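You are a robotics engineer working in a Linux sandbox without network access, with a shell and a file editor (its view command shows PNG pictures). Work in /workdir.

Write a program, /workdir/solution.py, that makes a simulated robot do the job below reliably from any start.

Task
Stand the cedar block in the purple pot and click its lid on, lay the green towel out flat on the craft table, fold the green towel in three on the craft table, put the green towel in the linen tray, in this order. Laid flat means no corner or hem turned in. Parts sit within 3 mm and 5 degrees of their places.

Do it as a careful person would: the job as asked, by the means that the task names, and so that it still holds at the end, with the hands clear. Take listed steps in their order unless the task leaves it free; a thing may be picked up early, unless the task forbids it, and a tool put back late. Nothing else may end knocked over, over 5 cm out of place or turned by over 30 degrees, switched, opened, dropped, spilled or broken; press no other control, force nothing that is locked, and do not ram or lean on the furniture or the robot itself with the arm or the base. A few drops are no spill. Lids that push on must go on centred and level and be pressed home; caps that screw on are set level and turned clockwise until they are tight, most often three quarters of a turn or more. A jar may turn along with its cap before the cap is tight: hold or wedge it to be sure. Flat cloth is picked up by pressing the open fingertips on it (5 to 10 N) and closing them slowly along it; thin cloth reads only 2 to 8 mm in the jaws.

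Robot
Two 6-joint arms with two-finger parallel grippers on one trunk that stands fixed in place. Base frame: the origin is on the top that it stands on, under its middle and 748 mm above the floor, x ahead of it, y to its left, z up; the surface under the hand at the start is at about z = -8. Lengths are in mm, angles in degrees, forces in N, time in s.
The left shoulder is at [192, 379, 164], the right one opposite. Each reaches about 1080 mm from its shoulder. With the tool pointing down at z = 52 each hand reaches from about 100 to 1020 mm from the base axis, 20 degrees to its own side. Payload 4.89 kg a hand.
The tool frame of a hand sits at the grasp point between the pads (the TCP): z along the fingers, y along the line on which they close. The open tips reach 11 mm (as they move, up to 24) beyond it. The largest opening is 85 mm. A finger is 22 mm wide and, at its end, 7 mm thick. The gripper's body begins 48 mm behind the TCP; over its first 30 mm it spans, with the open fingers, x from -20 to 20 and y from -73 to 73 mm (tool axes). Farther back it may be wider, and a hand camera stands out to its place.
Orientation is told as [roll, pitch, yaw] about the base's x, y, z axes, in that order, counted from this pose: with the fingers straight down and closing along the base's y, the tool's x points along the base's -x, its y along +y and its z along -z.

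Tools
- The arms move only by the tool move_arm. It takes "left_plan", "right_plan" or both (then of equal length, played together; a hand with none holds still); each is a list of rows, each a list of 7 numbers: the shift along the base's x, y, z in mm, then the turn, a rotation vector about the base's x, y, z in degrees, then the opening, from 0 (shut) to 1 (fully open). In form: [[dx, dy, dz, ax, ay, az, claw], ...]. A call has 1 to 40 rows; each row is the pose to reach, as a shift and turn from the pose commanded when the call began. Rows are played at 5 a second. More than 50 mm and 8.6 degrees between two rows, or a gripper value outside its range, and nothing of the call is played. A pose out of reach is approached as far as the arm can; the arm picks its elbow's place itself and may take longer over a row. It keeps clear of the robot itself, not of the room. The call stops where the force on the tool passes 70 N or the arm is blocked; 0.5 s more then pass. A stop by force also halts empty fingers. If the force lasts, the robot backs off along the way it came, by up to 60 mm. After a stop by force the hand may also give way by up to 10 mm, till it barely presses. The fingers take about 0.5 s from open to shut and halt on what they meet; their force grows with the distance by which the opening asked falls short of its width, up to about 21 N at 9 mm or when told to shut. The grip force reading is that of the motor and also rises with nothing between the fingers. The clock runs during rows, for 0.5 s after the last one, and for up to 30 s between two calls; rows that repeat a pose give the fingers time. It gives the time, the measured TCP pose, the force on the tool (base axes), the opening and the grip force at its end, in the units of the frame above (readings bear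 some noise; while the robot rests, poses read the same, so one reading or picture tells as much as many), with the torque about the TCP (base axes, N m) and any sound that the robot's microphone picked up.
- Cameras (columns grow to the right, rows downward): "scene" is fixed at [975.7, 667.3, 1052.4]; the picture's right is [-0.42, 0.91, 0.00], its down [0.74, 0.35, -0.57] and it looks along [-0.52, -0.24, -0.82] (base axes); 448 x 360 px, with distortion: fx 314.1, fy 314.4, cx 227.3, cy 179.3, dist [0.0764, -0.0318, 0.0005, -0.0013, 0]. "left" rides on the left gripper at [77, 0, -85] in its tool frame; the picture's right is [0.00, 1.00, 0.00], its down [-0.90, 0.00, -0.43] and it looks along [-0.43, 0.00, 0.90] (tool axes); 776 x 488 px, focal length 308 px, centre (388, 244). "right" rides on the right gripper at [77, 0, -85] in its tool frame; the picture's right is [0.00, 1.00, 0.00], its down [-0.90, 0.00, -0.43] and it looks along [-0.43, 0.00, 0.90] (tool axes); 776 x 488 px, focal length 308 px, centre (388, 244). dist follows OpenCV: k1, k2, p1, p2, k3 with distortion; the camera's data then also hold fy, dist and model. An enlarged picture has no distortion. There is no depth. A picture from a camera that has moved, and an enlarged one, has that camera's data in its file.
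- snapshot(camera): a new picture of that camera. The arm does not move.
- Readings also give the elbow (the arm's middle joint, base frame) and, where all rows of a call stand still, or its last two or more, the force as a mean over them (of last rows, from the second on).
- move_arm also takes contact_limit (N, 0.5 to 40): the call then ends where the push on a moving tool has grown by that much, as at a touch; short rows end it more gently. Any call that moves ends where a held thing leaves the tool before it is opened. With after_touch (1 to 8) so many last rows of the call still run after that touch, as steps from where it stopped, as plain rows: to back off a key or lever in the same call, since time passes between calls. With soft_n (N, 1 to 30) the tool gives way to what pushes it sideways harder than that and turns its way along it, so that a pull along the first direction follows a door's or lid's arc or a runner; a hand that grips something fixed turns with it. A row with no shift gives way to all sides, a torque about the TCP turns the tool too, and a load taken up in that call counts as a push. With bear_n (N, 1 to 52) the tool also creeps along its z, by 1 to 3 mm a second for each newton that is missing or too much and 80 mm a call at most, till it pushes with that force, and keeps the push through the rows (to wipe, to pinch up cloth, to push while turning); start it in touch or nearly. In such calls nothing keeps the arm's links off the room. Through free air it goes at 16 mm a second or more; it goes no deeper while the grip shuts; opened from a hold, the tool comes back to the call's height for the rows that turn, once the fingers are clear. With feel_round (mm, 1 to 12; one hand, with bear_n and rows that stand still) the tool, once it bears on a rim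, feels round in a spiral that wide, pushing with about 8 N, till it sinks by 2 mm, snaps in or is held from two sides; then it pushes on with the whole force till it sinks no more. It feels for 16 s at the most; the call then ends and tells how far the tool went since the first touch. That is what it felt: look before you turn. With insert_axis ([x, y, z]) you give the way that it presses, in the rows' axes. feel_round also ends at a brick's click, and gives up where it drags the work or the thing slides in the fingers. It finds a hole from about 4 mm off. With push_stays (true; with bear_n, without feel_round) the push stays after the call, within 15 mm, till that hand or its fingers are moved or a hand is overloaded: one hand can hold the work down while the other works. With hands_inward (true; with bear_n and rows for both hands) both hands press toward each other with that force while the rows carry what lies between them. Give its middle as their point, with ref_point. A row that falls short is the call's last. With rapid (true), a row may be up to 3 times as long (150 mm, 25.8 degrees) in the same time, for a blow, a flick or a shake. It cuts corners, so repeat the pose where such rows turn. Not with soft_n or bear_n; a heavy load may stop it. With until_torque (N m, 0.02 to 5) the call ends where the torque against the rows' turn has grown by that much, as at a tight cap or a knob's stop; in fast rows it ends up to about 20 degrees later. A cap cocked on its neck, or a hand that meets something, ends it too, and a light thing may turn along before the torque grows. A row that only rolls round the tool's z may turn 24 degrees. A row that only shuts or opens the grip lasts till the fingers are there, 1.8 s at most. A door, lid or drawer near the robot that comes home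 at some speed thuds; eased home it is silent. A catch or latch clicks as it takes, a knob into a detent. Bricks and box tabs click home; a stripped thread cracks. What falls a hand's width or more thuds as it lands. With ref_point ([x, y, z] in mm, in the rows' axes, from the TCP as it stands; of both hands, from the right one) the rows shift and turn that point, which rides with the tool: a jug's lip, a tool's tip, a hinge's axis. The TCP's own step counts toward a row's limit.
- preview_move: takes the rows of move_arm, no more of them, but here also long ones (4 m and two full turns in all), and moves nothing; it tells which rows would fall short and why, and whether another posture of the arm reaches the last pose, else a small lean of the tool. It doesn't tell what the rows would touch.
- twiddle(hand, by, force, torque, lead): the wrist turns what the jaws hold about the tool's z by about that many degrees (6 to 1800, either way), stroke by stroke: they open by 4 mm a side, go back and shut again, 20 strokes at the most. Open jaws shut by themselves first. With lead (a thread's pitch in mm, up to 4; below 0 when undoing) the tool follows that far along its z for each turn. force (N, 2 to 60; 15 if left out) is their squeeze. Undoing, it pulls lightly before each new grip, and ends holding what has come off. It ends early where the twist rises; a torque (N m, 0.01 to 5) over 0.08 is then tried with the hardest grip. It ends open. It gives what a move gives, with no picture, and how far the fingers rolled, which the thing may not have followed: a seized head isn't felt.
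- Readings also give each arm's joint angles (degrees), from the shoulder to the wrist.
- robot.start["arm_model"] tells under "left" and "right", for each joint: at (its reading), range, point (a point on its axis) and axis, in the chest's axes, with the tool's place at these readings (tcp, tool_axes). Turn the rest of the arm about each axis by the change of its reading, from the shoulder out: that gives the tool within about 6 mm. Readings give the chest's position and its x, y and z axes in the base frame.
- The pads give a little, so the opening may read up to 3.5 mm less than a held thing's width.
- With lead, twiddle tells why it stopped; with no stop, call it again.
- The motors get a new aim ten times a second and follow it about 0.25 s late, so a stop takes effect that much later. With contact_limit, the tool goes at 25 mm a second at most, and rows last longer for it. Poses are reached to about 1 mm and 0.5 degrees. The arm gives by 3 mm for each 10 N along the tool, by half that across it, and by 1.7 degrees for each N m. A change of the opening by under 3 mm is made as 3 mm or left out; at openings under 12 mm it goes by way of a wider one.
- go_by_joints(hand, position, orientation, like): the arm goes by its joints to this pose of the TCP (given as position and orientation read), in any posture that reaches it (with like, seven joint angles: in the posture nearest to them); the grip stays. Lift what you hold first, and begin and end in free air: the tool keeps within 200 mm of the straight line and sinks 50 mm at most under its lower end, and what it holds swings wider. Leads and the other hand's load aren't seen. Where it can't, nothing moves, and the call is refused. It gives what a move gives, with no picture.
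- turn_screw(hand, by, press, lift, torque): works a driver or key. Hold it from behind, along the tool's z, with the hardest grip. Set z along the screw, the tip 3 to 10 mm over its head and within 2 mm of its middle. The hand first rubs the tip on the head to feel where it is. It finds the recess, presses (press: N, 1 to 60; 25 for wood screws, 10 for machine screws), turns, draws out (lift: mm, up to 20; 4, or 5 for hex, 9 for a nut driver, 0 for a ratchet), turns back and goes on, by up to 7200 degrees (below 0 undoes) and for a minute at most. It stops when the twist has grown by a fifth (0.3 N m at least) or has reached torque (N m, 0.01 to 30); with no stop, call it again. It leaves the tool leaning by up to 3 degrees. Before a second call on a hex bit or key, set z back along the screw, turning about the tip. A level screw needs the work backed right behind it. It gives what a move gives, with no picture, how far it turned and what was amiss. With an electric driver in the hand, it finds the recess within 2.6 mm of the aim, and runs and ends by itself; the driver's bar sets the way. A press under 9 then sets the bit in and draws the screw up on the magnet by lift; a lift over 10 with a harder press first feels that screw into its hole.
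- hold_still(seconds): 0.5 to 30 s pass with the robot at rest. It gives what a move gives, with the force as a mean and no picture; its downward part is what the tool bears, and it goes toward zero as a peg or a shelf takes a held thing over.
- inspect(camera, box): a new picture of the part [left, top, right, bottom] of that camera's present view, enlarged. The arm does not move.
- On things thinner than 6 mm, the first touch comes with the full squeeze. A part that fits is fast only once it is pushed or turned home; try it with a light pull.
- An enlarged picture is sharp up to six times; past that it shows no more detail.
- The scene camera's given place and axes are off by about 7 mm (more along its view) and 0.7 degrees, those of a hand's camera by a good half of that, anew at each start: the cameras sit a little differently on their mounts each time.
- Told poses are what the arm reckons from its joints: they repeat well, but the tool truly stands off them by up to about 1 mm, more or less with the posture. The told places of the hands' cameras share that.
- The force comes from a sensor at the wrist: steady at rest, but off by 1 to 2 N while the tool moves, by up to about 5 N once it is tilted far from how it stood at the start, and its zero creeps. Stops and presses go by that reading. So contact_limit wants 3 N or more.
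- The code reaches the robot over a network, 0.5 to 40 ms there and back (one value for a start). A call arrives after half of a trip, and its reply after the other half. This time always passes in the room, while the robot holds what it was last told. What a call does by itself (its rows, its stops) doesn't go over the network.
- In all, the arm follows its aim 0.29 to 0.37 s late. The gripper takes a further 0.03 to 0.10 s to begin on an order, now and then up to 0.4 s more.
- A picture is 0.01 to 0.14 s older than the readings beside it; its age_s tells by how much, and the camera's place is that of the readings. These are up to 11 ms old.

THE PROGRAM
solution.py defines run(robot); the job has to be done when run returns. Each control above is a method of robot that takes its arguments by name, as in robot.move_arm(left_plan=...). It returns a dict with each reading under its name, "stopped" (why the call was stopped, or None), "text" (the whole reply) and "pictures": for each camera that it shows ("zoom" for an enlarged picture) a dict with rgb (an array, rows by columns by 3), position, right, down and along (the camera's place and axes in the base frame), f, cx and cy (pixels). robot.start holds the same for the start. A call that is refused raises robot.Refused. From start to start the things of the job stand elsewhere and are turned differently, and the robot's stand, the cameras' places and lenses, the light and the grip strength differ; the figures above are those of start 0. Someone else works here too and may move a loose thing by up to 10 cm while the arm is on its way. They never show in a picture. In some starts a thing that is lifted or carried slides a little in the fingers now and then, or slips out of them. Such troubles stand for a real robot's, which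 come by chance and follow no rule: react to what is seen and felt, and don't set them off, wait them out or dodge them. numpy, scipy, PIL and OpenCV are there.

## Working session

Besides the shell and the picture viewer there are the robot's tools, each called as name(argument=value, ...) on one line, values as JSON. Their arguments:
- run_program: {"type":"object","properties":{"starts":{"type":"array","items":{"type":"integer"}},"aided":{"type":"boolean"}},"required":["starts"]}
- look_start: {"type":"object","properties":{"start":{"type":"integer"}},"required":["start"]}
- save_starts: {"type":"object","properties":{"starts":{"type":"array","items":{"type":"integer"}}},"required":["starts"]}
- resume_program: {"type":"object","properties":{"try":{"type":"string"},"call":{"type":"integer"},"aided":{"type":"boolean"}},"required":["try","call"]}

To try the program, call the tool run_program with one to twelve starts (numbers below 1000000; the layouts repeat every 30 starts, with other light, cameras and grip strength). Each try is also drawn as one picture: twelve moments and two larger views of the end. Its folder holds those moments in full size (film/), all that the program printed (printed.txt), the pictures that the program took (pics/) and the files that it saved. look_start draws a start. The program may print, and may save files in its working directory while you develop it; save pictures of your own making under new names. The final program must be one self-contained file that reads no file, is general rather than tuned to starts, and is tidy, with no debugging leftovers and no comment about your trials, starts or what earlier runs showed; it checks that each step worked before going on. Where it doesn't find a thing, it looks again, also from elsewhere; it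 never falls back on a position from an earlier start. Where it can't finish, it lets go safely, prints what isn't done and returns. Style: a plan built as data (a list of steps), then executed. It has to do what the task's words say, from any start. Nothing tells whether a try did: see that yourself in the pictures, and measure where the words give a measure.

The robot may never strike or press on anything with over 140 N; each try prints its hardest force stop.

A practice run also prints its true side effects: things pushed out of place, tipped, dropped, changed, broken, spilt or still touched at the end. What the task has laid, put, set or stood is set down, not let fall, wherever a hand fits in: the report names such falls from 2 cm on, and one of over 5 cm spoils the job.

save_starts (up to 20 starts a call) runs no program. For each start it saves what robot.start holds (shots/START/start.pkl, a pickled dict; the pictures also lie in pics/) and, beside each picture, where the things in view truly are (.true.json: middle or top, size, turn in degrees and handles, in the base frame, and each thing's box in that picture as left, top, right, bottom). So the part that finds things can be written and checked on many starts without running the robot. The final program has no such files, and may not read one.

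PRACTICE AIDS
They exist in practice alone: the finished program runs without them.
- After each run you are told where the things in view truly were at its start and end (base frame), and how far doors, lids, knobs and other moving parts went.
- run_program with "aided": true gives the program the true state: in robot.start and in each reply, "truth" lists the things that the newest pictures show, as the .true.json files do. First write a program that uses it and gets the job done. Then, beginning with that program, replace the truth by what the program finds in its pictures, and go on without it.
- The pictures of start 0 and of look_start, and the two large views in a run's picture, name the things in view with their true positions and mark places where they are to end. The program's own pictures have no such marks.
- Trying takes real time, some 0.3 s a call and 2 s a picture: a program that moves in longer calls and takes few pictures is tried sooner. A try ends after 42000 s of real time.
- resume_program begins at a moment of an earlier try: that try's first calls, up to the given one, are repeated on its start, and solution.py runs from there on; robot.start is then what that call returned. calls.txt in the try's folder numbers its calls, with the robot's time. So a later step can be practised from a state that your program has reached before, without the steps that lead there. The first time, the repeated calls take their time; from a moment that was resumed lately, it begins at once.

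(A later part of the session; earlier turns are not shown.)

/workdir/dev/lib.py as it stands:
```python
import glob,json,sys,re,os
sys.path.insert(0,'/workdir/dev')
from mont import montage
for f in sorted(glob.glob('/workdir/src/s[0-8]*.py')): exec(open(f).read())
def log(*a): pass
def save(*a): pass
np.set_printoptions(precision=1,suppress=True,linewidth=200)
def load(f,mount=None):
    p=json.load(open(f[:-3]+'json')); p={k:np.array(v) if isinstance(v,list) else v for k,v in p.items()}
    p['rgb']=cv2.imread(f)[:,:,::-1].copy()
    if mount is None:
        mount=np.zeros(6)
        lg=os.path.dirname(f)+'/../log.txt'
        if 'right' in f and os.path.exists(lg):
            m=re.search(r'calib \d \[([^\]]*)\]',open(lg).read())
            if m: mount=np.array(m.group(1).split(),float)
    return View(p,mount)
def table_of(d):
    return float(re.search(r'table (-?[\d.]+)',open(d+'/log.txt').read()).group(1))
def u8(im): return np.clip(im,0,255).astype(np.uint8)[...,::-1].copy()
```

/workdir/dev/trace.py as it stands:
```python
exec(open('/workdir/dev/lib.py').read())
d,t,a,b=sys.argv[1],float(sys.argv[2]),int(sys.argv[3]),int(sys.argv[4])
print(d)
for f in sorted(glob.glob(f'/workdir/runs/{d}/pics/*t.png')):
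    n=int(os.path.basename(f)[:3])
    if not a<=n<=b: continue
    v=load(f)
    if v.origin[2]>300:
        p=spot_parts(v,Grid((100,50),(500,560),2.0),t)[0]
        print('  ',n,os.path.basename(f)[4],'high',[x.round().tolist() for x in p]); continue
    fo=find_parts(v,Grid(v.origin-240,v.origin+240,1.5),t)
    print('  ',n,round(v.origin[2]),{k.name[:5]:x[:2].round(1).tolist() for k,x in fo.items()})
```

View /workdir/view/flat.png

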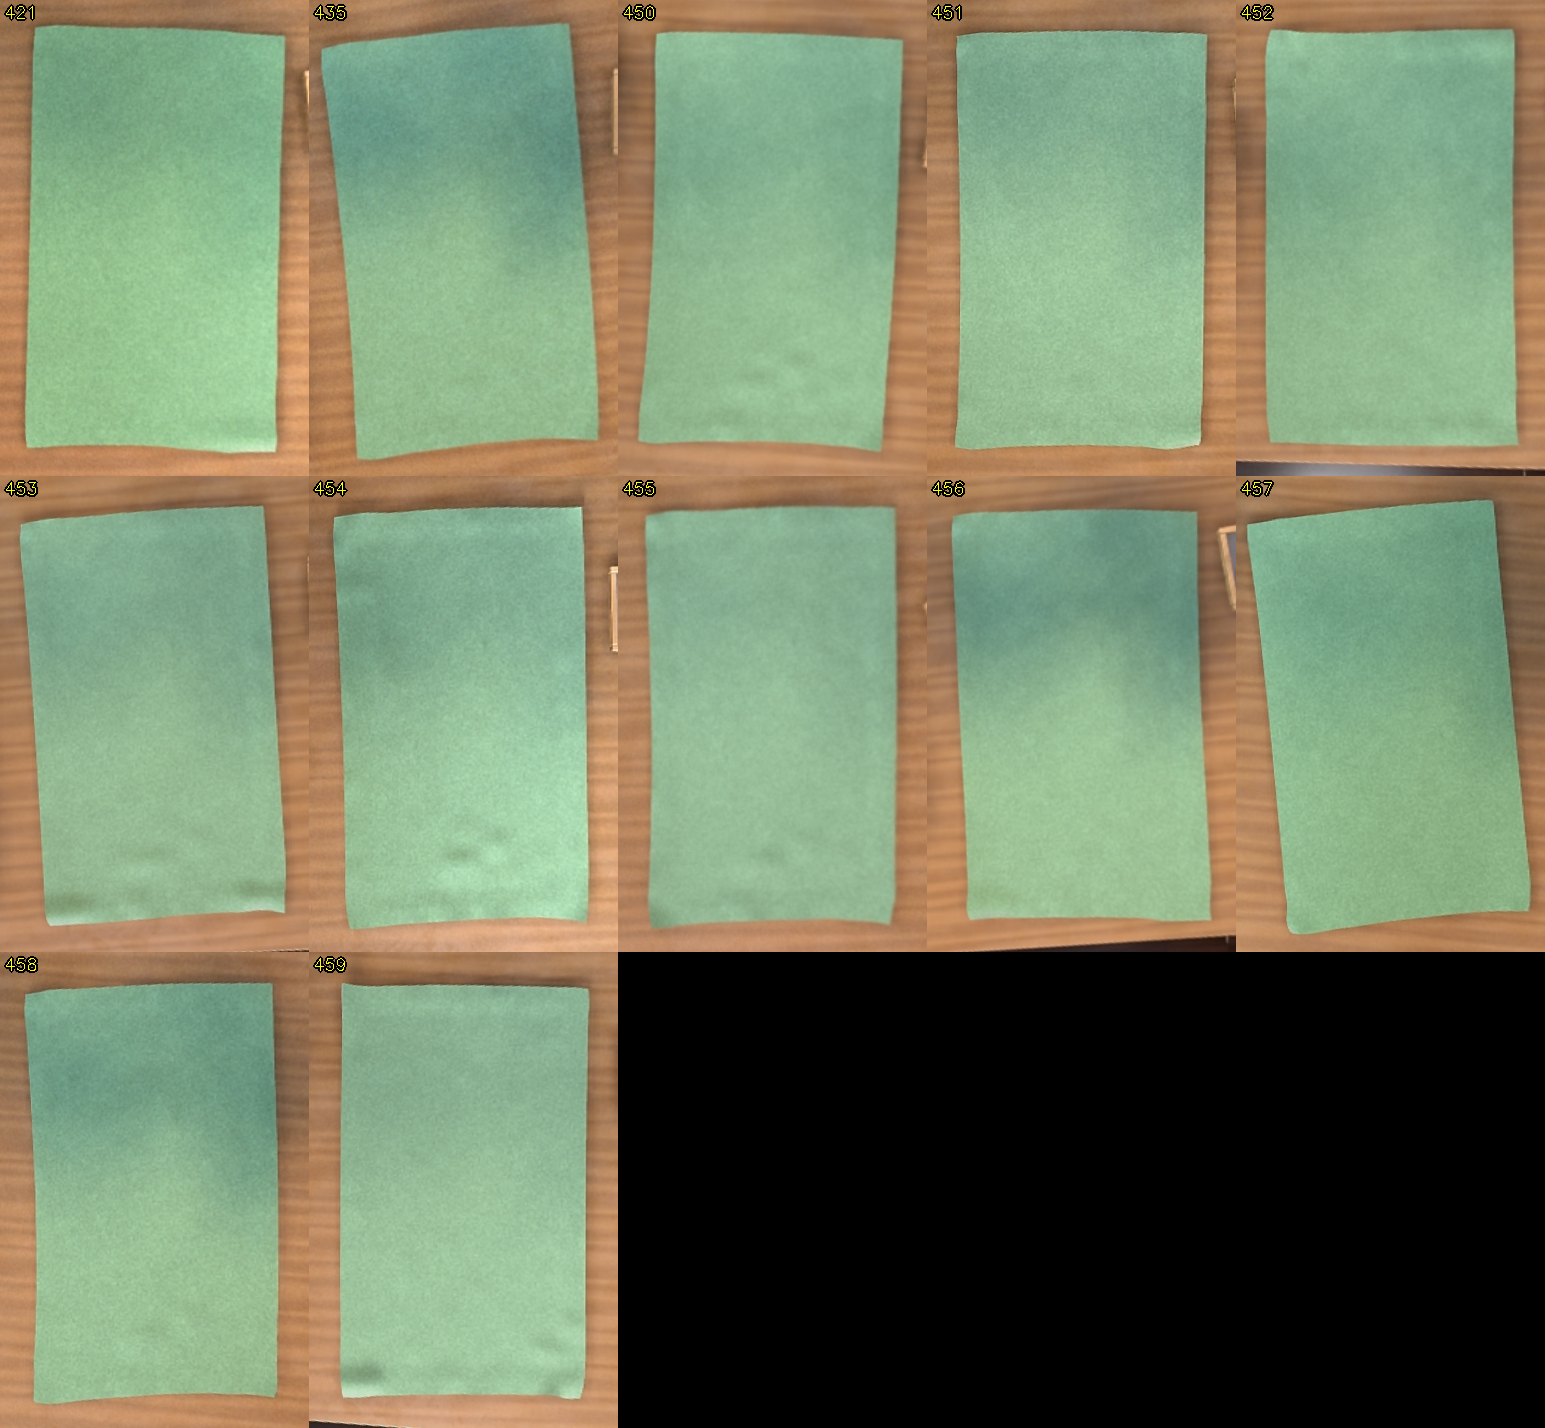

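View /workdir/view/rest.png

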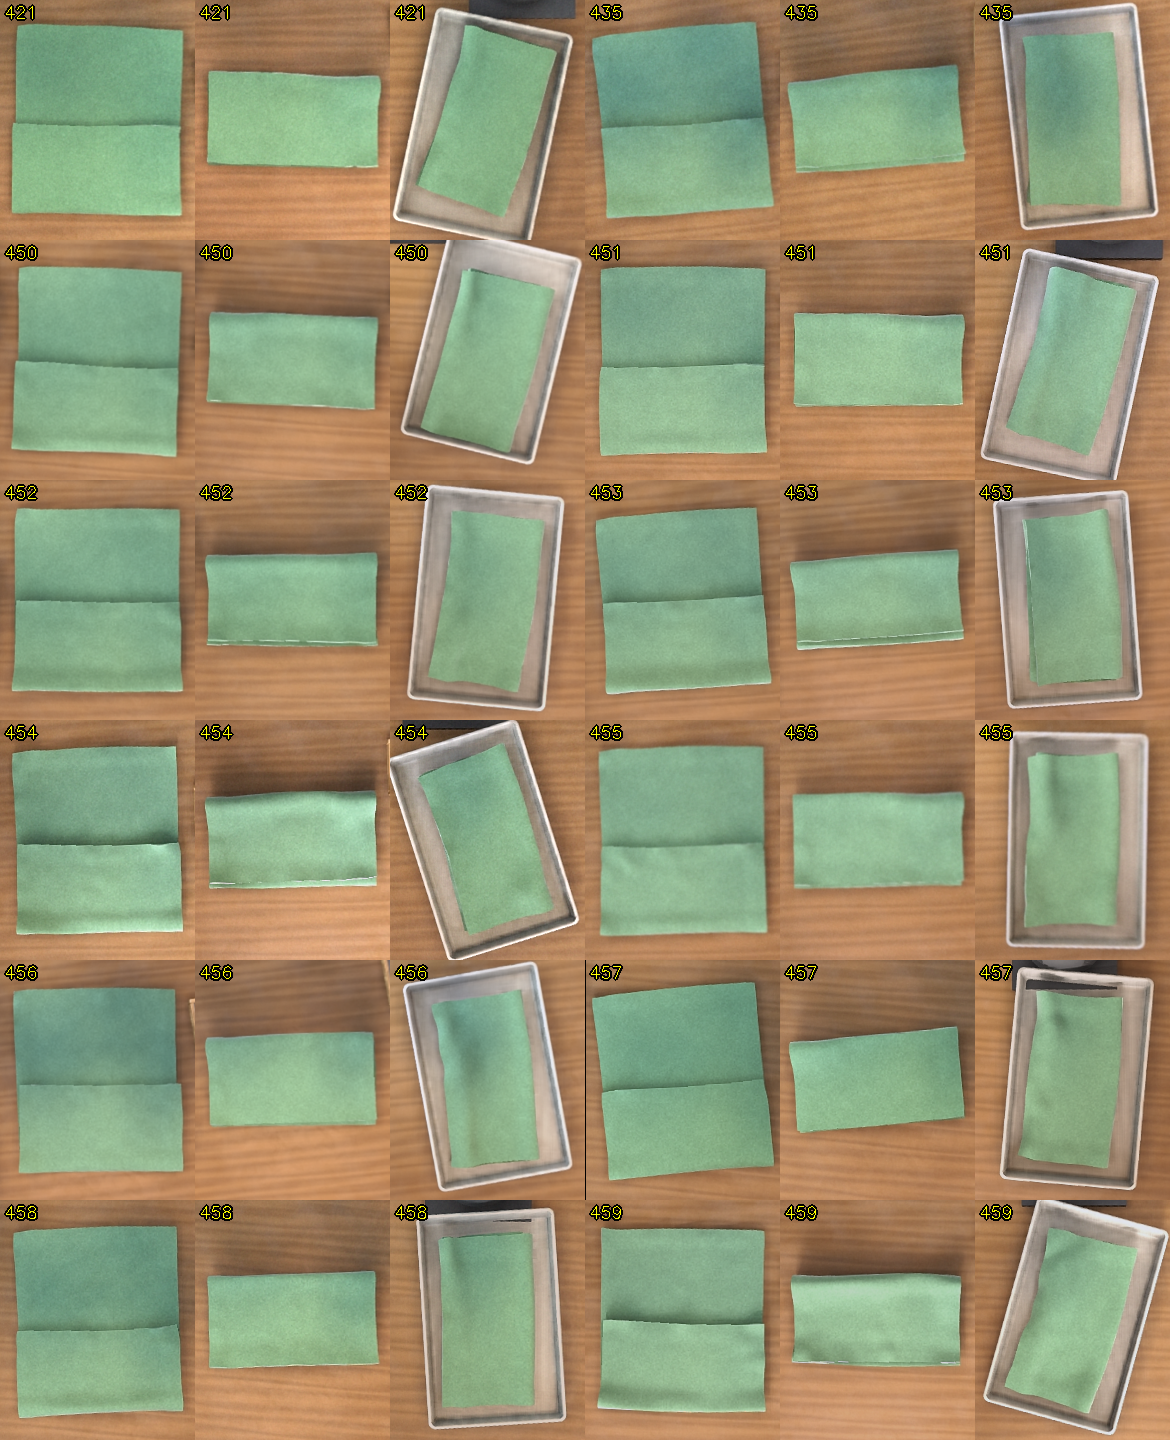

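View /workdir/view/pots.png

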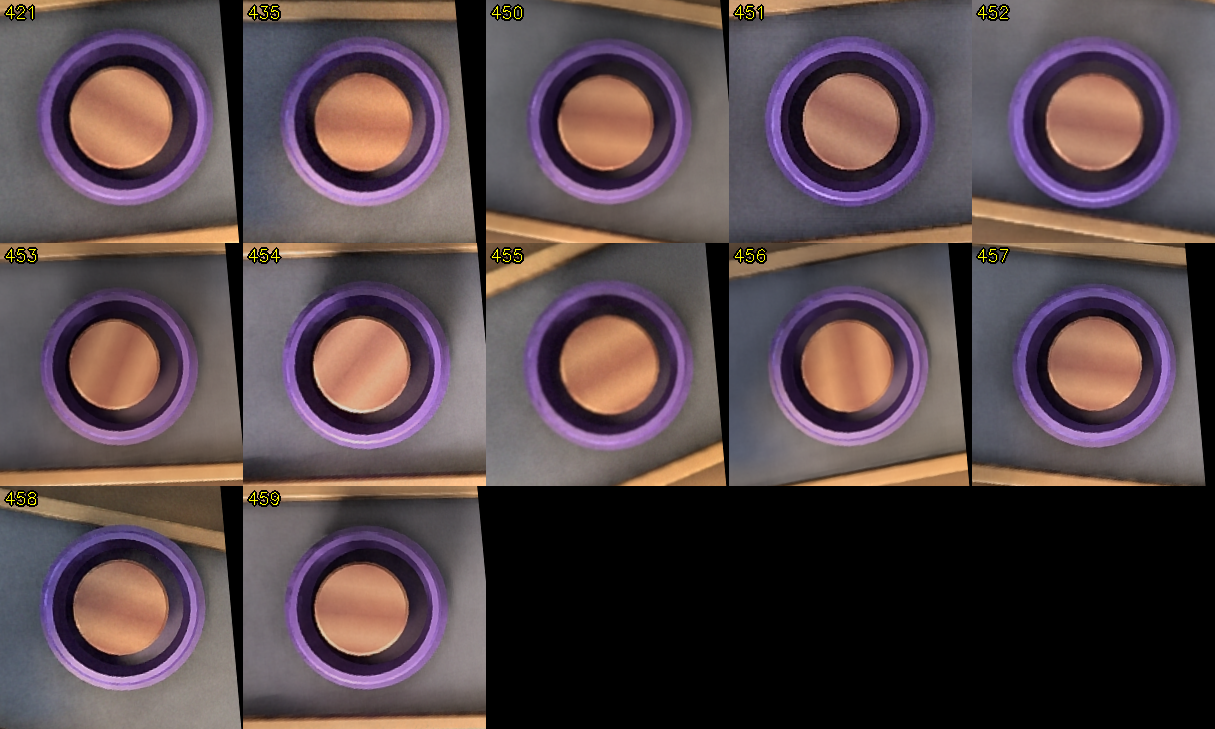

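```bash
cd /workdir && ls runs/066_start453; head -40 runs/066_start453/calls.txt | cut -c1-220; cat runs/066_start453/printed.txt; ls runs/066_start453/pics | grep png | head -30
```

```text
calls.txt
film
film.png
pics
printed.txt
solution.py
1 4.0 s move_arm
2 4.1 s snapshot
3 4.1 s snapshot
4 6.6 s move_arm
5 9.5 s move_arm
6 13.1 s move_arm
7 14.1 s move_arm
8 15.1 s move_arm
9 15.2 s preview_move
10 18.5 s move_arm
11 18.5 s snapshot
12 18.7 s preview_move
13 22.5 s move_arm
14 22.6 s snapshot
15 22.6 s preview_move
16 24.6 s move_arm
17 24.7 s snapshot
18 24.7 s preview_move
19 28.8 s move_arm
20 28.8 s snapshot
21 28.9 s preview_move
22 30.9 s move_arm
23 30.9 s snapshot
24 31.0 s preview_move
25 35.8 s move_arm
26 35.9 s snapshot
27 35.9 s preview_move
28 38.0 s move_arm
29 38.0 s snapshot
30 38.1 s preview_move
31 43.1 s move_arm
32 43.1 s snapshot
33 43.3 s preview_move
34 45.1 s move_arm
35 45.2 s snapshot
36 45.3 s preview_move
37 49.3 s move_arm
38 49.4 s snapshot
39 50.7 s move_arm
40 53.6 s move_arm
All steps are done.
000_left.png
000_right.png
000_scene.png
002_left.png
003_right.png
014_right.png
017_right.png
021_right.png
024_right.png
028_right.png
031_right.png
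035_right.png
039_right.png
042_right.png
046_right.png
053_right.png
064_right.png
067_right.png
082_right.png
086_right.png
089_right.png
093_right.png
100_right.png
110_right.png
120_right.png
123_left.png
124_right.png
130_right.png
136_left.png
149_right.png
```

```bash
cd /workdir && python3 dev/trace.py 066_start458 -8 10 112; cat runs/066_start458/printed.txt; cat runs/066_start457/printed.txt; ls runs/066_start457/film; python3 - <<'E'
import cv2,glob
d='/workdir/runs/066_start457'
fs=sorted(glob.glob(d+'/pics/*t.png'))
print(fs[:5],fs[-3:])
a=cv2.imread(d+'/pics/003_right.png'); b=cv2.imread(fs[-1])
import numpy as np
cv2.imwrite('/workdir/view/a.png',np.hstack([a,b]))
E
```

```text
066_start458
   14 222 {'lid': [301.1, 218.0], 'pot': [303.3, 303.0], 'cedar': [333.0, 380.5]}
   17 242 {'lid': [302.2, 215.9], 'pot': [304.4, 300.9], 'cedar': [334.2, 378.7]}
   21 177 {'lid': [302.1, 214.9], 'pot': [304.4, 300.6], 'cedar': [337.2, 380.8]}
   24 232 {'lid': [299.9, 218.0], 'pot': [302.1, 303.2], 'cedar': [332.0, 381.0]}
   28 216 {'lid': [300.9, 218.2]}
   31 212 {'lid': [298.2, 216.5], 'pot': [300.2, 301.9], 'cedar': [329.7, 379.8]}
   35 177 {'lid': [298.2, 217.8], 'pot': [300.6, 303.1]}
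   39 176 {'lid': [300.4, 216.5], 'pot': [302.7, 302.1], 'cedar': [332.4, 380.2]}
   42 162 {'lid': [300.2, 213.1], 'pot': [302.4, 298.6], 'cedar': [332.7, 377.9]}
   54 176 {'lid': [300.4, 216.8], 'pot': [302.7, 302.4], 'cedar': [343.1, 352.1]}
   57 162 {'lid': [300.5, 213.7], 'pot': [302.8, 299.3], 'cedar': [343.6, 350.0]}
   65 158 {'pot': [304.0, 300.8], 'cedar': [309.4, 240.5]}
   75 177 {'lid': [300.6, 216.8], 'pot': [302.9, 302.3], 'cedar': [302.2, 300.1]}
   78 165 {'lid': [301.5, 214.2], 'pot': [304.0, 300.0], 'cedar': [303.3, 298.0]}
   93 176 {'lid': [300.6, 216.9], 'pot': [302.9, 302.4], 'cedar': [302.5, 302.5]}
   97 177 {'lid': [301.0, 218.1], 'pot': [303.3, 303.4], 'cedar': [303.0, 303.1]}
   100 177 {'lid': [300.5, 216.4], 'pot': [302.8, 302.0], 'cedar': [302.4, 302.1]}
   104 152 {'lid': [302.2, 215.4], 'pot': [304.5, 301.3], 'cedar': [304.2, 301.3]}
   111 154 {'lid': [312.8, 212.1], 'pot': [304.0, 301.0], 'cedar': [303.7, 300.9]}
stand the cedar block in the pot: the cedar block was missed
All steps are done.
lay the towel out flat: the corner next to the held one was not found
All steps are done.
00_0s.png
01_27s.png
02_53s.png
03_81s.png
04_105s.png
05_137s.png
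06_189s.png
07_236s.png
08_294s.png
09_371s.png
10_460s.png
11_559s.png
['/workdir/runs/066_start457/pics/000_left.png', '/workdir/runs/066_start457/pics/000_right.png', '/workdir/runs/066_start457/pics/002_left.png', '/workdir/runs/066_start457/pics/003_right.png', '/workdir/runs/066_start457/pics/013_right.png'] ['/workdir/runs/066_start457/pics/322_right.png', '/workdir/runs/066_start457/pics/333_right.png', '/workdir/runs/066_start457/pics/336_right.png']
```

View /workdir/view/a.png

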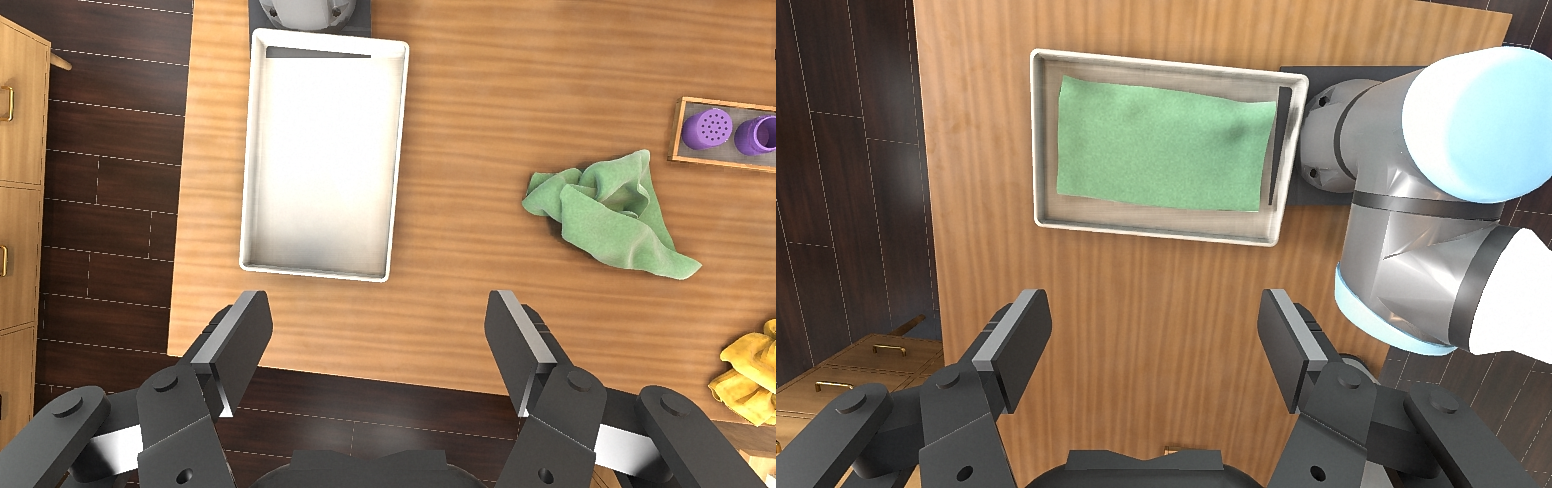

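run_program(starts=[440,441,442,443,444,445,446,447,448,449])

```text
start 440: the program ran to its end; ended at 355 s after 201 calls; force stops 0; side effects: none; picture: runs/067_start440/film.png
truly, at the start (base frame, mm): moth guard pot middle [254.0, 195.0, 10.0], turned -90.0 degrees; cedar block middle [269.0, 290.0, 12.0], turned 146.0 degrees; vented lid middle [254.0, 110.0, 9.0], turned -90.0 degrees; green towel middle [375.0, -107.0, 13.0], its own corners [[316.0, -161.0, -6.0], [386.0, -218.0, -6.0], [496.0, -196.0, 8.0], [447.0, 85.0, 6.0]], 33% lying open; craft table top [318.0, -120.0, -9.0], turned -94.0 degrees; linen top [385.0, -463.0, -3.0], turned -99.0 degrees; small yellow t-shirt middle [633.0, 301.0, 23.0], its own corners (two of the hem, then the upper outer ends) [[554.0, 301.0, -7.0], [626.0, 305.0, -7.0], [676.0, 199.0, -8.0], [583.0, 381.0, -8.0]], the middle of its top edge [715.0, 273.0, -4.0], 21% lying open; little grey board middle [254.0, 195.0, -3.0], turned -90.0 degrees; linen tray middle [385.0, -463.0, 9.0], turned -99.0 degrees; bead organiser red lid middle [837.0, 307.0, 37.0], turned to -0.0 degrees (shut 0.0, open 110.0); bead organiser orange lid middle [876.0, 305.0, 37.0], turned to -0.0 degrees (shut 0.0, open 110.0)
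truly, at the end (base frame, mm): moth guard pot middle [254.0, 195.0, 10.0], turned -90.0 degrees; vented lid middle [254.0, 195.0, 28.0], turned -90.0 degrees; green towel middle [370.0, -459.0, 9.0], its own corners [[494.0, -564.0, 21.0], [211.0, -507.0, 21.0], [238.0, -368.0, 6.0], [526.0, -422.0, 10.0]], 32% lying open; craft table top [318.0, -120.0, -9.0], turned -94.0 degrees; linen top [385.0, -463.0, -3.0], turned -99.0 degrees; linen tray middle [385.0, -463.0, 9.0], turned -99.0 degrees; small yellow t-shirt middle [633.0, 301.0, 23.0], its own corners (two of the hem, then the upper outer ends) [[554.0, 301.0, -7.0], [626.0, 305.0, -7.0], [676.0, 199.0, -8.0], [583.0, 381.0, -8.0]], the middle of its top edge [715.0, 273.0, -4.0], 21% lying open
truly, parts that move: bead organiser red lid turns from 0 (shut) to 110 (open) degrees: -0 at the start, -0 to -0 on the way, -0 at the end; bead organiser orange lid turns from 0 (shut) to 110 (open) degrees: -0 at the start, -0 to -0 on the way, -0 at the end; bead organiser yellow lid turns from 0 (shut) to 110 (open) degrees: -0 at the start, -0 to -0 on the way, -0 at the end; bead organiser green lid turns from 0 (shut) to 110 (open) degrees: -0 at the start, -0 to -0 on the way, -0 at the end; bead organiser blue lid turns from 0 (shut) to 110 (open) degrees: -0 at the start, -0 to -0 on the way, -0 at the end; bead organiser purple lid turns from 0 (shut) to 110 (open) degrees: -0 at the start, -0 to -0 on the way, -0 at the end
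All steps are done.

start 441: the program ran to its end; ended at 375 s after 215 calls; force stops 0; side effects: none; picture: runs/067_start441/film.png
truly, at the start (base frame, mm): moth guard pot middle [279.0, 214.0, 9.0], turned -86.0 degrees; cedar block middle [249.0, 296.0, 11.0], turned 117.0 degrees; vented lid middle [286.0, 129.0, 8.0], turned -86.0 degrees; green towel middle [329.0, -60.0, 14.0], its own corners [[263.0, -104.0, -7.0], [320.0, -171.0, -7.0], [355.0, -167.0, -7.0], [427.0, 101.0, 27.0]], 25% lying open; craft table top [305.0, -108.0, -10.0], turned -92.0 degrees; linen top [356.0, -471.0, -4.0], turned -87.0 degrees; small yellow t-shirt middle [609.0, 321.0, 22.0], its own corners (two of the hem, then the upper outer ends) [[529.0, 320.0, -8.0], [602.0, 325.0, -8.0], [654.0, 221.0, -9.0], [557.0, 400.0, -9.0]], the middle of its top edge [692.0, 296.0, -5.0], 21% lying open; linen tray middle [356.0, -471.0, 8.0], turned -87.0 degrees; little grey board middle [279.0, 214.0, -4.0], turned -86.0 degrees; bead organiser red lid middle [812.0, 333.0, 36.0], turned to -0.0 degrees (shut 0.0, open 110.0)
truly, at the end (base frame, mm): moth guard pot middle [278.0, 214.0, 9.0], turned -86.0 degrees; vented lid middle [278.0, 214.0, 27.0], turned -86.0 degrees; green towel middle [359.0, -484.0, 8.0], its own corners [[504.0, -566.0, 24.0], [218.0, -564.0, 22.0], [217.0, -415.0, 6.0], [512.0, -422.0, 11.0]], 32% lying open; craft table top [305.0, -108.0, -10.0], turned -92.0 degrees; linen top [356.0, -471.0, -4.0], turned -87.0 degrees; linen tray middle [356.0, -471.0, 8.0], turned -87.0 degrees; small yellow t-shirt middle [609.0, 321.0, 22.0], its own corners (two of the hem, then the upper outer ends) [[529.0, 320.0,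 -8.0], [602.0, 325.0, -8.0], [654.0, 221.0, -9.0], [557.0, 400.0, -9.0]], the middle of its top edge [692.0, 296.0, -5.0], 21% lying open; little grey board middle [279.0, 214.0, -4.0], turned -86.0 degrees
truly, parts that move: bead organiser red lid turns from 0 (shut) to 110 (open) degrees: -0 at the start, -0 to -0 on the way, -0 at the end; bead organiser orange lid turns from 0 (shut) to 110 (open) degrees: -0 at the start, -0 to -0 on the way, -0 at the end; bead organiser yellow lid turns from 0 (shut) to 110 (open) degrees: -0 at the start, -0 to -0 on the way, -0 at the end; bead organiser green lid turns from 0 (shut) to 110 (open) degrees: -0 at the start, -0 to -0 on the way, -0 at the end; bead organiser blue lid turns from 0 (shut) to 110 (open) degrees: -0 at the start, -0 to -0 on the way, -0 at the end
stand the cedar block in the pot: what was held slipped from the fingers
All steps are done.

start 442: the program ran to its end; ended at 339 s after 222 calls; force stops 0; side effects: none; picture: runs/067_start442/film.png
truly, at the start (base frame, mm): moth guard pot middle [222.0, 287.0, 17.0], turned -95.0 degrees; cedar block middle [238.0, 355.0, 19.0], turned -31.0 degrees; vented lid middle [214.0, 202.0, 15.0], turned -95.0 degrees; green towel middle [294.0, -5.0, 23.0], its own corners [[232.0, -52.0, 1.0], [287.0, -116.0, 1.0], [323.0, -89.0, 6.0], [368.0, 161.0, 6.0]], 24% lying open; craft table top [310.0, -41.0, -2.0], turned -91.0 degrees; linen top [372.0, -393.0, 4.0], turned -91.0 degrees; small yellow t-shirt middle [608.0, 391.0, 29.0], its own corners (two of the hem, then the upper outer ends) [[529.0, 389.0, -1.0], [601.0, 395.0, -1.0], [655.0, 291.0, -1.0], [555.0, 469.0, -1.0]], the middle of its top edge [691.0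, 367.0, 3.0], 21% lying open; bead organiser red lid middle [812.0, 405.0, 43.0], turned to -0.0 degrees (shut 0.0, open 110.0); bead organiser orange lid middle [851.0, 404.0, 43.0], turned to -0.0 degrees (shut 0.0, open 110.0); bead organiser yellow lid middle [891.0, 403.0, 43.0], turned to -0.0 degrees (shut 0.0, open 110.0)
truly, at the end (base frame, mm): moth guard pot middle [222.0, 287.0, 17.0], turned -95.0 degrees; vented lid middle [222.0, 287.0, 34.0], turned -95.0 degrees; green towel middle [370.0, -391.0, 16.0], its own corners [[506.0, -479.0, 33.0], [220.0, -461.0, 28.0], [228.0, -321.0, 26.0], [518.0, -344.0, 12.0]], 33% lying open; craft table top [310.0, -41.0, -2.0], turned -91.0 degrees; linen top [372.0, -393.0, 4.0], turned -91.0 degrees; linen tray middle [372.0, -393.0, 15.0], turned -91.0 degrees; small yellow t-shirt middle [608.0, 391.0, 29.0], its own corners (two of the hem, then the upper outer ends) [[529.0, 389.0, -1.0], [601.0, 395.0, -1.0], [655.0, 291.0, -1.0], [555.0, 469.0, -1.0]], the middle of its top edge [691.0, 367.0, 3.0], 21% lying open
truly, parts that move: bead organiser red lid turns from 0 (shut) to 110 (open) degrees: -0 at the start, -0 to -0 on the way, -0 at the end; bead organiser orange lid turns from 0 (shut) to 110 (open) degrees: -0 at the start, -0 to -0 on the way, -0 at the end; bead organiser yellow lid turns from 0 (shut) to 110 (open) degrees: -0 at the start, -0 to -0 on the way, -0 at the end; bead organiser green lid turns from 0 (shut) to 110 (open) degrees: -0 at the start, -0 to -0 on the way, -0 at the end; bead organiser blue lid turns from 0 (shut) to 110 (open) degrees: -0 at the start, -0 to -0 on the way, -0 at the end
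All steps are done.

start 443: the program ran to its end; ended at 388 s after 327 calls; force stops 0; side effects: none; picture: runs/067_start443/film.png
truly, at the start (base frame, mm): moth guard pot middle [204.0, 274.0, 17.0], turned -102.0 degrees; cedar block middle [220.0, 352.0, 19.0], turned -102.0 degrees; vented lid middle [187.0, 190.0, 15.0], turned -102.0 degrees; green towel middle [287.0, 0.0, 20.0], its own corners [[219.0, -32.0, 0.0], [255.0, -106.0, 0.0], [348.0, -131.0, 8.0], [429.0, 142.0, 12.0]], 33% lying open; linen top [456.0, -351.0, 4.0], turned -89.0 degrees; bead organiser red lid middle [766.0, 442.0, 43.0], turned to -0.0 degrees (shut 0.0, open 110.0); small yellow t-shirt middle [564.0, 414.0, 29.0], its own corners (two of the hem, then the upper outer ends) [[485.0, 406.0, -1.0], [557.0, 418.0, -1.0], [617.0, 318.0, -1.0], [506.0, 489.0, -1.0]], the middle of its top edge [648.0, 395.0, 3.0], 21% lying open; bead organiser orange lid middle [805.0, 444.0, 43.0], turned to -0.0 degrees (shut 0.0, open 110.0); bead organiser yellow lid middle [845.0, 446.0, 43.0], turned to -0.0 degrees (shut 0.0, open 110.0); linen tray middle [456.0, -351.0, 15.0], turned -89.0 degrees; bead organiser green lid middle [885.0, 448.0, 43.0], turned to -0.0 degrees (shut 0.0, open 110.0); bead organiser middle [865.0, 449.0, 30.0], turned 3.0 degrees; bead organiser blue lid middle [924.0, 450.0, 43.0], turned to -0.0 degrees (shut 0.0, open 110.0); bead organiser purple lid middle [964.0, 451.0, 43.0], turned to -0.0 degrees (shut 0.0, open 110.0); knitted square middle [849.0, 611.0, 20.0], its own corners [[766.0, 512.0, 22.0], [943.0, 527.0, 20.0], [929.0, 704.0, 20.0], [753.0, 690.0, 20.0]], 100% lying open
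truly, at the end (base frame, mm): moth guard pot middle [202.0, 278.0, 17.0], turned -102.0 degrees; vented lid middle [202.0, 278.0, 34.0], turned -102.0 degrees; green towel middle [453.0, -346.0, 14.0], its own corners [[599.0, -416.0, 32.0], [315.0, -420.0, 32.0], [309.0, -285.0, 27.0], [601.0, -281.0, 25.0]], 33% lying open; craft table top [296.0, -38.0, -2.0], turned -87.0 degrees; linen top [456.0, -351.0, 4.0], turned -89.0 degrees; small yellow t-shirt middle [564.0, 414.0, 29.0], its own corners (two of the hem, then the upper outer ends) [[485.0, 406.0, -1.0], [557.0, 418.0, -1.0], [617.0, 318.0, -1.0], [506.0, 489.0, -1.0]], the middle of its top edge [648.0, 395.0, 3.0], 21% lying open; linen tray middle [456.0, -351.0, 15.0], turned -89.0 degrees
truly, parts that move: bead organiser red lid turns from 0 (shut) to 110 (open) degrees: -0 at the start, -0 to -0 on the way, -0 at the end; bead organiser orange lid turns from 0 (shut) to 110 (open) degrees: -0 at the start, -0 to -0 on the way, -0 at the end; bead organiser yellow lid turns from 0 (shut) to 110 (open) degrees: -0 at the start, -0 to -0 on the way, -0 at the end; bead organiser green lid turns from 0 (shut) to 110 (open) degrees: -0 at the start, -0 to -0 on the way, -0 at the end; bead organiser blue lid turns from 0 (shut) to 110 (open) degrees: -0 at the start, -0 to -0 on the way, -0 at the end; bead organiser purple lid turns from 0 (shut) to 110 (open) degrees: -0 at the start, -0 to -0 on the way, -0 at the end
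All steps are done.

start 444: the program ran to its end; ended at 358 s after 206 calls; force stops 0; side effects: none; picture: runs/067_start444/film.png
truly, at the start (base frame, mm): moth guard pot middle [276.0, 284.0, 16.0], turned -105.0 degrees; cedar block middle [284.0, 373.0, 18.0], turned 148.0 degrees; vented lid middle [254.0, 201.0, 14.0], turned -105.0 degrees; green towel middle [331.0, -3.0, 21.0], its own corners [[267.0, -49.0, 0.0], [323.0, -117.0, 0.0], [346.0, -97.0, 20.0], [413.0, 150.0, 3.0]], 23% lying open; craft table top [346.0, -34.0, -3.0], turned -93.0 degrees; linen top [411.0, -378.0, 3.0], turned -88.0 degrees; small yellow t-shirt middle [659.0, 388.0, 28.0], its own corners (two of the hem, then the upper outer ends) [[580.0, 388.0, -2.0], [652.0, 392.0, -2.0], [703.0, 287.0, -2.0], [609.0, 468.0, -2.0]], the middle of its top edge [741.0, 361.0, 2.0], 21% lying open; linen tray middle [411.0, -378.0, 14.0], turned -88.0 degrees; bead organiser red lid middle [863.0, 395.0, 42.0], turned to -0.0 degrees (shut 0.0, open 110.0); sock organiser middle [561.0, -46.0, -114.0], turned -93.0 degrees; bead organiser orange lid middle [902.0, 393.0, 42.0], turned to -0.0 degrees (shut 0.0, open 110.0); white sock roll middle [704.0, 291.0, -109.0], turned 154.0 degrees; pink sock roll middle [699.0, 206.0, -109.0], turned 107.0 degrees; beige project tray middle [561.0, -46.0, -130.0], turned -93.0 degrees; blue sock roll middle [694.0, 121.0, -109.0], turned 60.0 degrees; bead organiser yellow lid middle [942.0, 391.0, 42.0], turned to -0.0 degrees (shut 0.0, open 110.0)
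truly, at the end (base frame, mm): moth guard pot middle [276.0, 285.0, 16.0], turned -105.0 degrees; vented lid middle [276.0, 285.0, 33.0], turned -104.0 degrees; green towel middle [413.0, -384.0, 14.0], its own corners [[559.0, -461.0, 27.0], [272.0, -459.0, 24.0], [268.0, -331.0, 19.0], [558.0, -328.0, 27.0]], 32% lying open; craft table top [346.0, -34.0, -3.0], turned -93.0 degrees; linen top [411.0, -378.0, 3.0], turned -88.0 degrees; linen tray middle [411.0, -378.0, 14.0], turned -88.0 degrees; small yellow t-shirt middle [659.0, 388.0, 28.0], its own corners (two of the hem, then the upper outer ends) [[580.0, 388.0, -2.0], [652.0, 392.0, -2.0], [703.0, 287.0, -2.0], [609.0, 468.0, -2.0]], the middle of its top edge [741.0, 361.0, 2.0], 21% lying open; little grey board middle [276.0, 284.0, 2.0], turned -105.0 degrees
truly, parts that move: bead organiser red lid turns from 0 (shut) to 110 (open) degrees: -0 at the start, -0 to -0 on the way, -0 at the end; bead organiser orange lid turns from 0 (shut) to 110 (open) degrees: -0 at the start, -0 to -0 on the way, -0 at the end; bead organiser yellow lid turns from 0 (shut) to 110 (open) degrees: -0 at the start, -0 to -0 on the way, -0 at the end
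All steps are done.

start 445: the program ran to its end; ended at 303 s after 173 calls; force stops 0; side effects: none; picture: runs/067_start445/film.png
truly, at the start (base frame, mm): moth guard pot middle [284.0, 336.0, 14.0], turned 169.0 degrees; cedar block middle [288.0, 397.0, 16.0], turned -96.0 degrees; vented lid middle [272.0, 233.0, 13.0], turned -96.0 degrees; green towel middle [412.0, 31.0, 17.0], its own corners [[336.0, 14.0, -2.0], [358.0, -66.0, -2.0], [463.0, -110.0, 25.0], [581.0, 145.0, 12.0]], 32% lying open; linen top [328.0, -359.0, 1.0], turned -96.0 degrees; small yellow t-shirt middle [669.0, 385.0, 27.0], its own corners (two of the hem, then the upper outer ends) [[590.0, 390.0, -4.0], [663.0, 390.0, -4.0], [707.0, 282.0, -4.0], [623.0, 468.0, -4.0]], the middle of its top edge [750.0, 354.0, 0.0], 21% lying open; little grey board middle [280.0, 318.0, 1.0], turned -96.0 degrees; long divider middle [517.0, -333.0, -120.0], turned -6.0 degrees; long divider middle [512.0, -374.0, -120.0], turned -6.0 degrees; linen tray middle [328.0, -359.0, 13.0], turned -96.0 degrees
truly, at the end (base frame, mm): moth guard pot middle [284.0, 337.0, 14.0], turned 169.0 degrees; vented lid middle [284.0, 337.0, 32.0], turned -96.0 degrees; green towel middle [349.0, -365.0, 11.0], its own corners [[486.0, -461.0, 17.0], [200.0, -428.0, 18.0], [213.0, -279.0, 12.0], [505.0, -325.0, 24.0]], 34% lying open; craft table top [335.0, -20.0, -5.0], turned -96.0 degrees; linen top [328.0, -359.0, 1.0], turned -96.0 degrees; linen tray middle [328.0, -359.0, 13.0], turned -96.0 degrees; small yellow t-shirt middle [669.0, 385.0, 27.0], its own corners (two of the hem, then the upper outer ends) [[590.0, 390.0, -4.0], [663.0, 390.0, -4.0], [707.0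, 282.0, -4.0], [623.0, 468.0, -4.0]], the middle of its top edge [750.0, 354.0, 0.0], 21% lying open; little grey board middle [280.0, 318.0, 1.0], turned -96.0 degrees
truly, parts that move: bead organiser red lid turns from 0 (shut) to 110 (open) degrees: -0 at the start, -0 to -0 on the way, -0 at the end; bead organiser orange lid turns from 0 (shut) to 110 (open) degrees: -0 at the start, -0 to -0 on the way, -0 at the end
All steps are done.

start 446: the program ran to its end; ended at 364 s after 202 calls; force stops 0; side effects: none; picture: runs/067_start446/film.png
truly, at the start (base frame, mm): moth guard pot middle [250.0, 220.0, 18.0], turned -81.0 degrees; cedar block middle [238.0, 299.0, 20.0], turned -81.0 degrees; vented lid middle [262.0, 136.0, 16.0], turned -81.0 degrees; green towel middle [284.0, -37.0, 20.0], its own corners [[215.0, -72.0, 1.0], [259.0, -146.0, 2.0], [293.0, -121.0, 20.0], [410.0, 126.0, 11.0]], 31% lying open; craft table top [284.0, -96.0, -1.0], turned -92.0 degrees; linen top [359.0, -449.0, 5.0], turned -80.0 degrees; small yellow t-shirt middle [584.0, 336.0, 30.0], its own corners (two of the hem, then the upper outer ends) [[505.0, 334.0, 0.0], [577.0, 340.0, 0.0], [631.0, 236.0, 0.0], [532.0, 414.0, 0.0]], the middle of its top edge [667.0, 311.0, 4.0], 21% lying open; bead organiser red lid middle [788.0, 349.0, 44.0], turned to -0.0 degrees (shut 0.0, open 110.0); bead organiser orange lid middle [827.0, 348.0, 44.0], turned to -0.0 degrees (shut 0.0, open 110.0); bead organiser yellow lid middle [867.0, 347.0, 44.0], turned to -0.0 degrees (shut 0.0, open 110.0); linen tray middle [359.0, -449.0, 16.0], turned -80.0 degrees; bead organiser middle [887.0, 348.0, 31.0], turned -2.0 degrees; bead organiser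 green lid middle [907.0, 346.0, 44.0], turned to -0.0 degrees (shut 0.0, open 110.0)
truly, at the end (base frame, mm): moth guard pot middle [250.0, 221.0, 18.0], turned -81.0 degrees; vented lid middle [250.0, 221.0, 35.0], turned -81.0 degrees; green towel middle [364.0, -459.0, 15.0], its own corners [[518.0, -516.0, 27.0], [228.0, -542.0, 31.0], [216.0, -410.0, 30.0], [507.0, -380.0, 13.0]], 34% lying open; craft table top [284.0, -96.0, -1.0], turned -92.0 degrees; linen top [359.0, -449.0, 5.0], turned -80.0 degrees; linen tray middle [359.0, -449.0, 16.0], turned -80.0 degrees; small yellow t-shirt middle [584.0, 336.0, 30.0], its own corners (two of the hem, then the upper outer ends) [[505.0, 334.0, 0.0], [577.0, 340.0, 0.0], [631.0, 236.0, 0.0], [532.0, 414.0, 0.0]], the middle of its top edge [667.0, 311.0, 4.0], 21% lying open; little grey board middle [250.0, 220.0, 4.0], turned -81.0 degrees
truly, parts that move: bead organiser red lid turns from 0 (shut) to 110 (open) degrees: -0 at the start, -0 to -0 on the way, -0 at the end; bead organiser orange lid turns from 0 (shut) to 110 (open) degrees: -0 at the start, -0 to -0 on the way, -0 at the end; bead organiser yellow lid turns from 0 (shut) to 110 (open) degrees: -0 at the start, -0 to -0 on the way, -0 at the end; bead organiser green lid turns from 0 (shut) to 110 (open) degrees: -0 at the start, -0 to -0 on the way, -0 at the end
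All steps are done.

start 447: the program ran to its end; ended at 355 s after 219 calls; force stops 0; side effects: none; picture: runs/067_start447/film.png
truly, at the start (base frame, mm): moth guard pot middle [221.0, 228.0, 13.0], turned -89.0 degrees; cedar block middle [220.0, 308.0, 15.0], turned -89.0 degrees; vented lid middle [222.0, 143.0, 11.0], turned -89.0 degrees; green towel middle [372.0, -54.0, 16.0], its own corners [[315.0, -104.0, -4.0], [373.0, -165.0, -4.0], [486.0, -155.0, 15.0], [463.0, 129.0, 7.0]], 34% lying open; craft table top [312.0, -100.0, -6.0], turned -91.0 degrees; linen top [402.0, -451.0, 0.0], turned -106.0 degrees; small yellow t-shirt middle [605.0, 336.0, 25.0], its own corners (two of the hem, then the upper outer ends) [[526.0, 332.0, -5.0], [598.0, 340.0, -5.0], [653.0, 237.0, -5.0], [551.0, 414.0, -5.0]], the middle of its top edge [689.0, 312.0, -1.0], 21% lying open; linen tray middle [402.0, -451.0, 11.0], turned -106.0 degrees
truly, at the end (base frame, mm): moth guard pot middle [229.0, 258.0, 13.0], turned -88.0 degrees; vented lid middle [229.0, 258.0, 30.0], turned -89.0 degrees; green towel middle [388.0, -433.0, 11.0], its own corners [[506.0, -554.0, 29.0], [234.0, -471.0, 16.0], [270.0, -328.0, 10.0], [550.0, -420.0, 8.0]], 33% lying open; craft table top [312.0, -100.0, -6.0], turned -91.0 degrees; linen top [402.0, -451.0, 0.0], turned -106.0 degrees; linen tray middle [402.0, -451.0, 11.0], turned -106.0 degrees; small yellow t-shirt middle [605.0, 336.0, 25.0], its own corners (two of the hem, then the upper outer ends) [[526.0, 332.0, -5.0], [598.0, 340.0, -5.0], [653.0, 237.0, -5.0], [551.0, 414.0, -5.0]], the middle of its top edge [689.0, 312.0, -1.0], 21% lying open
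truly, parts that move: bead organiser red lid turns from 0 (shut) to 110 (open) degrees: -0 at the start, -0 to -0 on the way, -0 at the end; bead organiser orange lid turns from 0 (shut) to 110 (open) degrees: -0 at the start, -0 to -0 on the way, -0 at the end; bead organiser yellow lid turns from 0 (shut) to 110 (open) degrees: -0 at the start, -0 to -0 on the way, -0 at the end; bead organiser blue lid turns from 0 (shut) to 110 (open) degrees: -0 at the start, -0 to -0 on the way, -0 at the end
All steps are done.

start 448: the program ran to its end; ended at 375 s after 206 calls; force stops 0; side effects: none; picture: runs/067_start448/film.png
truly, at the start (base frame, mm): moth guard pot middle [284.0, 209.0, 10.0], turned 172.0 degrees; cedar block middle [292.0, 285.0, 12.0], turned -107.0 degrees; vented lid middle [244.0, 127.0, 8.0], turned -107.0 degrees; green towel middle [344.0, -53.0, 13.0], its own corners [[277.0, -80.0, -6.0], [311.0, -155.0, -7.0], [349.0, -119.0, 7.0], [487.0, 97.0, 4.0]], 30% lying open; craft table top [304.0, -121.0, -9.0], turned -96.0 degrees; linen top [383.0, -473.0, -3.0], turned -93.0 degrees; linen tray middle [383.0, -473.0, 8.0], turned -93.0 degrees; small yellow t-shirt middle [639.0, 284.0, 22.0], its own corners (two of the hem, then the upper outer ends) [[560.0, 288.0, -8.0], [632.0, 288.0, -8.0], [677.0, 180.0, -8.0], [593.0, 366.0, -8.0]], the middle of its top edge [719.0, 252.0, -4.0], 21% lying open; long divider middle [485.0, -434.0, -124.0], turned -6.0 degrees; long divider middle [481.0, -476.0, -124.0], turned -6.0 degrees; little grey board middle [269.0, 208.0, -4.0], turned -107.0 degrees; bead organiser red lid middle [842.0, 280.0, 36.0], turned to -0.0 degrees (shut 0.0, open 110.0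); sock organiser middle [517.0, -145.0, -120.0], turned -96.0 degrees
truly, at the end (base frame, mm): moth guard pot middle [284.0, 210.0, 10.0], turned 172.0 degrees; vented lid middle [284.0, 210.0, 27.0], turned -107.0 degrees; green towel middle [371.0, -470.0, 9.0], its own corners [[503.0, -563.0, 32.0], [219.0, -531.0, 15.0], [231.0, -405.0, 6.0], [522.0, -420.0, 14.0]], 32% lying open; craft table top [304.0, -121.0, -9.0], turned -96.0 degrees; linen top [383.0, -474.0, -3.0], turned -93.0 degrees; linen tray middle [383.0, -474.0, 8.0], turned -93.0 degrees; small yellow t-shirt middle [639.0, 284.0, 22.0], its own corners (two of the hem, then the upper outer ends) [[560.0, 288.0, -8.0], [632.0, 288.0, -8.0], [677.0, 180.0, -8.0], [593.0, 366.0, -8.0]], the middle of its top edge [719.0, 252.0, -4.0], 21% lying open; little grey board middle [269.0, 209.0, -4.0], turned -107.0 degrees
truly, parts that move: bead organiser red lid turns from 0 (shut) to 110 (open) degrees: -0 at the start, -0 to -0 on the way, -0 at the end; bead organiser orange lid turns from 0 (shut) to 110 (open) degrees: -0 at the start, -0 to -0 on the way, -0 at the end; bead organiser yellow lid turns from 0 (shut) to 110 (open) degrees: -0 at the start, -0 to -0 on the way, -0 at the end
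All steps are done.

start 449: the program ran to its end; ended at 396 s after 219 calls; force stops 0; side effects: none; picture: runs/067_start449/film.png
truly, at the start (base frame, mm): moth guard pot middle [298.0, 346.0, 19.0], turned -95.0 degrees; cedar block middle [289.0, 409.0, 21.0], turned 58.0 degrees; vented lid middle [290.0, 261.0, 17.0], turned -95.0 degrees; green towel middle [412.0, 104.0, 22.0], its own corners [[340.0, 51.0, 3.0], [403.0, -9.0, 3.0], [454.0, 28.0, 7.0], [496.0, 287.0, 11.0]], 30% lying open; craft table top [340.0, 8.0, 0.0], turned -94.0 degrees; linen top [412.0, -317.0, 6.0], turned -92.0 degrees; small yellow t-shirt middle [655.0, 429.0, 31.0], its own corners (two of the hem, then the upper outer ends) [[576.0, 430.0, 1.0], [648.0, 433.0, 1.0], [698.0, 328.0, 1.0], [605.0, 509.0, 1.0]], the middle of its top edge [737.0, 401.0, 5.0], 21% lying open; little grey board middle [298.0, 346.0, 5.0], turned -95.0 degrees; bead organiser red lid middle [859.0, 435.0, 45.0], turned to -0.0 degrees (shut 0.0, open 110.0); linen tray middle [412.0, -317.0, 17.0], turned -92.0 degrees; white sock roll middle [699.0, 332.0, -106.0], turned 153.0 degrees; bead organiser orange lid middle [898.0, 433.0, 45.0], turned to -0.0 degrees (shut 0.0, open 110.0); pink sock roll middle [694.0, 247.0, -106.0], turned 106.0 degrees; bead organiser yellow lid middle [938.0, 431.0, 45.0], turned to -0.0 degrees (shut 0.0, open 110.0)
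truly, at the end (base frame, mm): moth guard pot middle [298.0, 346.0, 19.0], turned -95.0 degrees; vented lid middle [298.0, 346.0, 36.0], turned -95.0 degrees; green towel middle [419.0, -326.0, 18.0], its own corners [[562.0, -404.0, 34.0], [275.0, -402.0, 38.0], [269.0, -274.0, 14.0], [557.0, -260.0, 16.0]], 32% lying open; craft table top [340.0, 8.0, 0.0], turned -94.0 degrees; linen top [412.0, -317.0, 6.0], turned -92.0 degrees; linen tray middle [412.0, -317.0, 17.0], turned -92.0 degrees; small yellow t-shirt middle [655.0, 429.0, 31.0], its own corners (two of the hem, then the upper outer ends) [[576.0, 430.0, 1.0], [648.0, 433.0, 1.0], [698.0, 328.0, 1.0], [605.0, 509.0, 1.0]], the middle of its top edge [737.0, 401.0, 5.0], 21% lying open; little grey board middle [298.0, 346.0, 5.0], turned -95.0 degrees
truly, parts that move: bead organiser red lid turns from 0 (shut) to 110 (open) degrees: -0 at the start, -0 to -0 on the way, -0 at the end; bead organiser orange lid turns from 0 (shut) to 110 (open) degrees: -0 at the start, -0 to -0 on the way, -0 at the end; bead organiser yellow lid turns from 0 (shut) to 110 (open) degrees: -0 at the start, -0 to -0 on the way, -0 at the end
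All steps are done.
```

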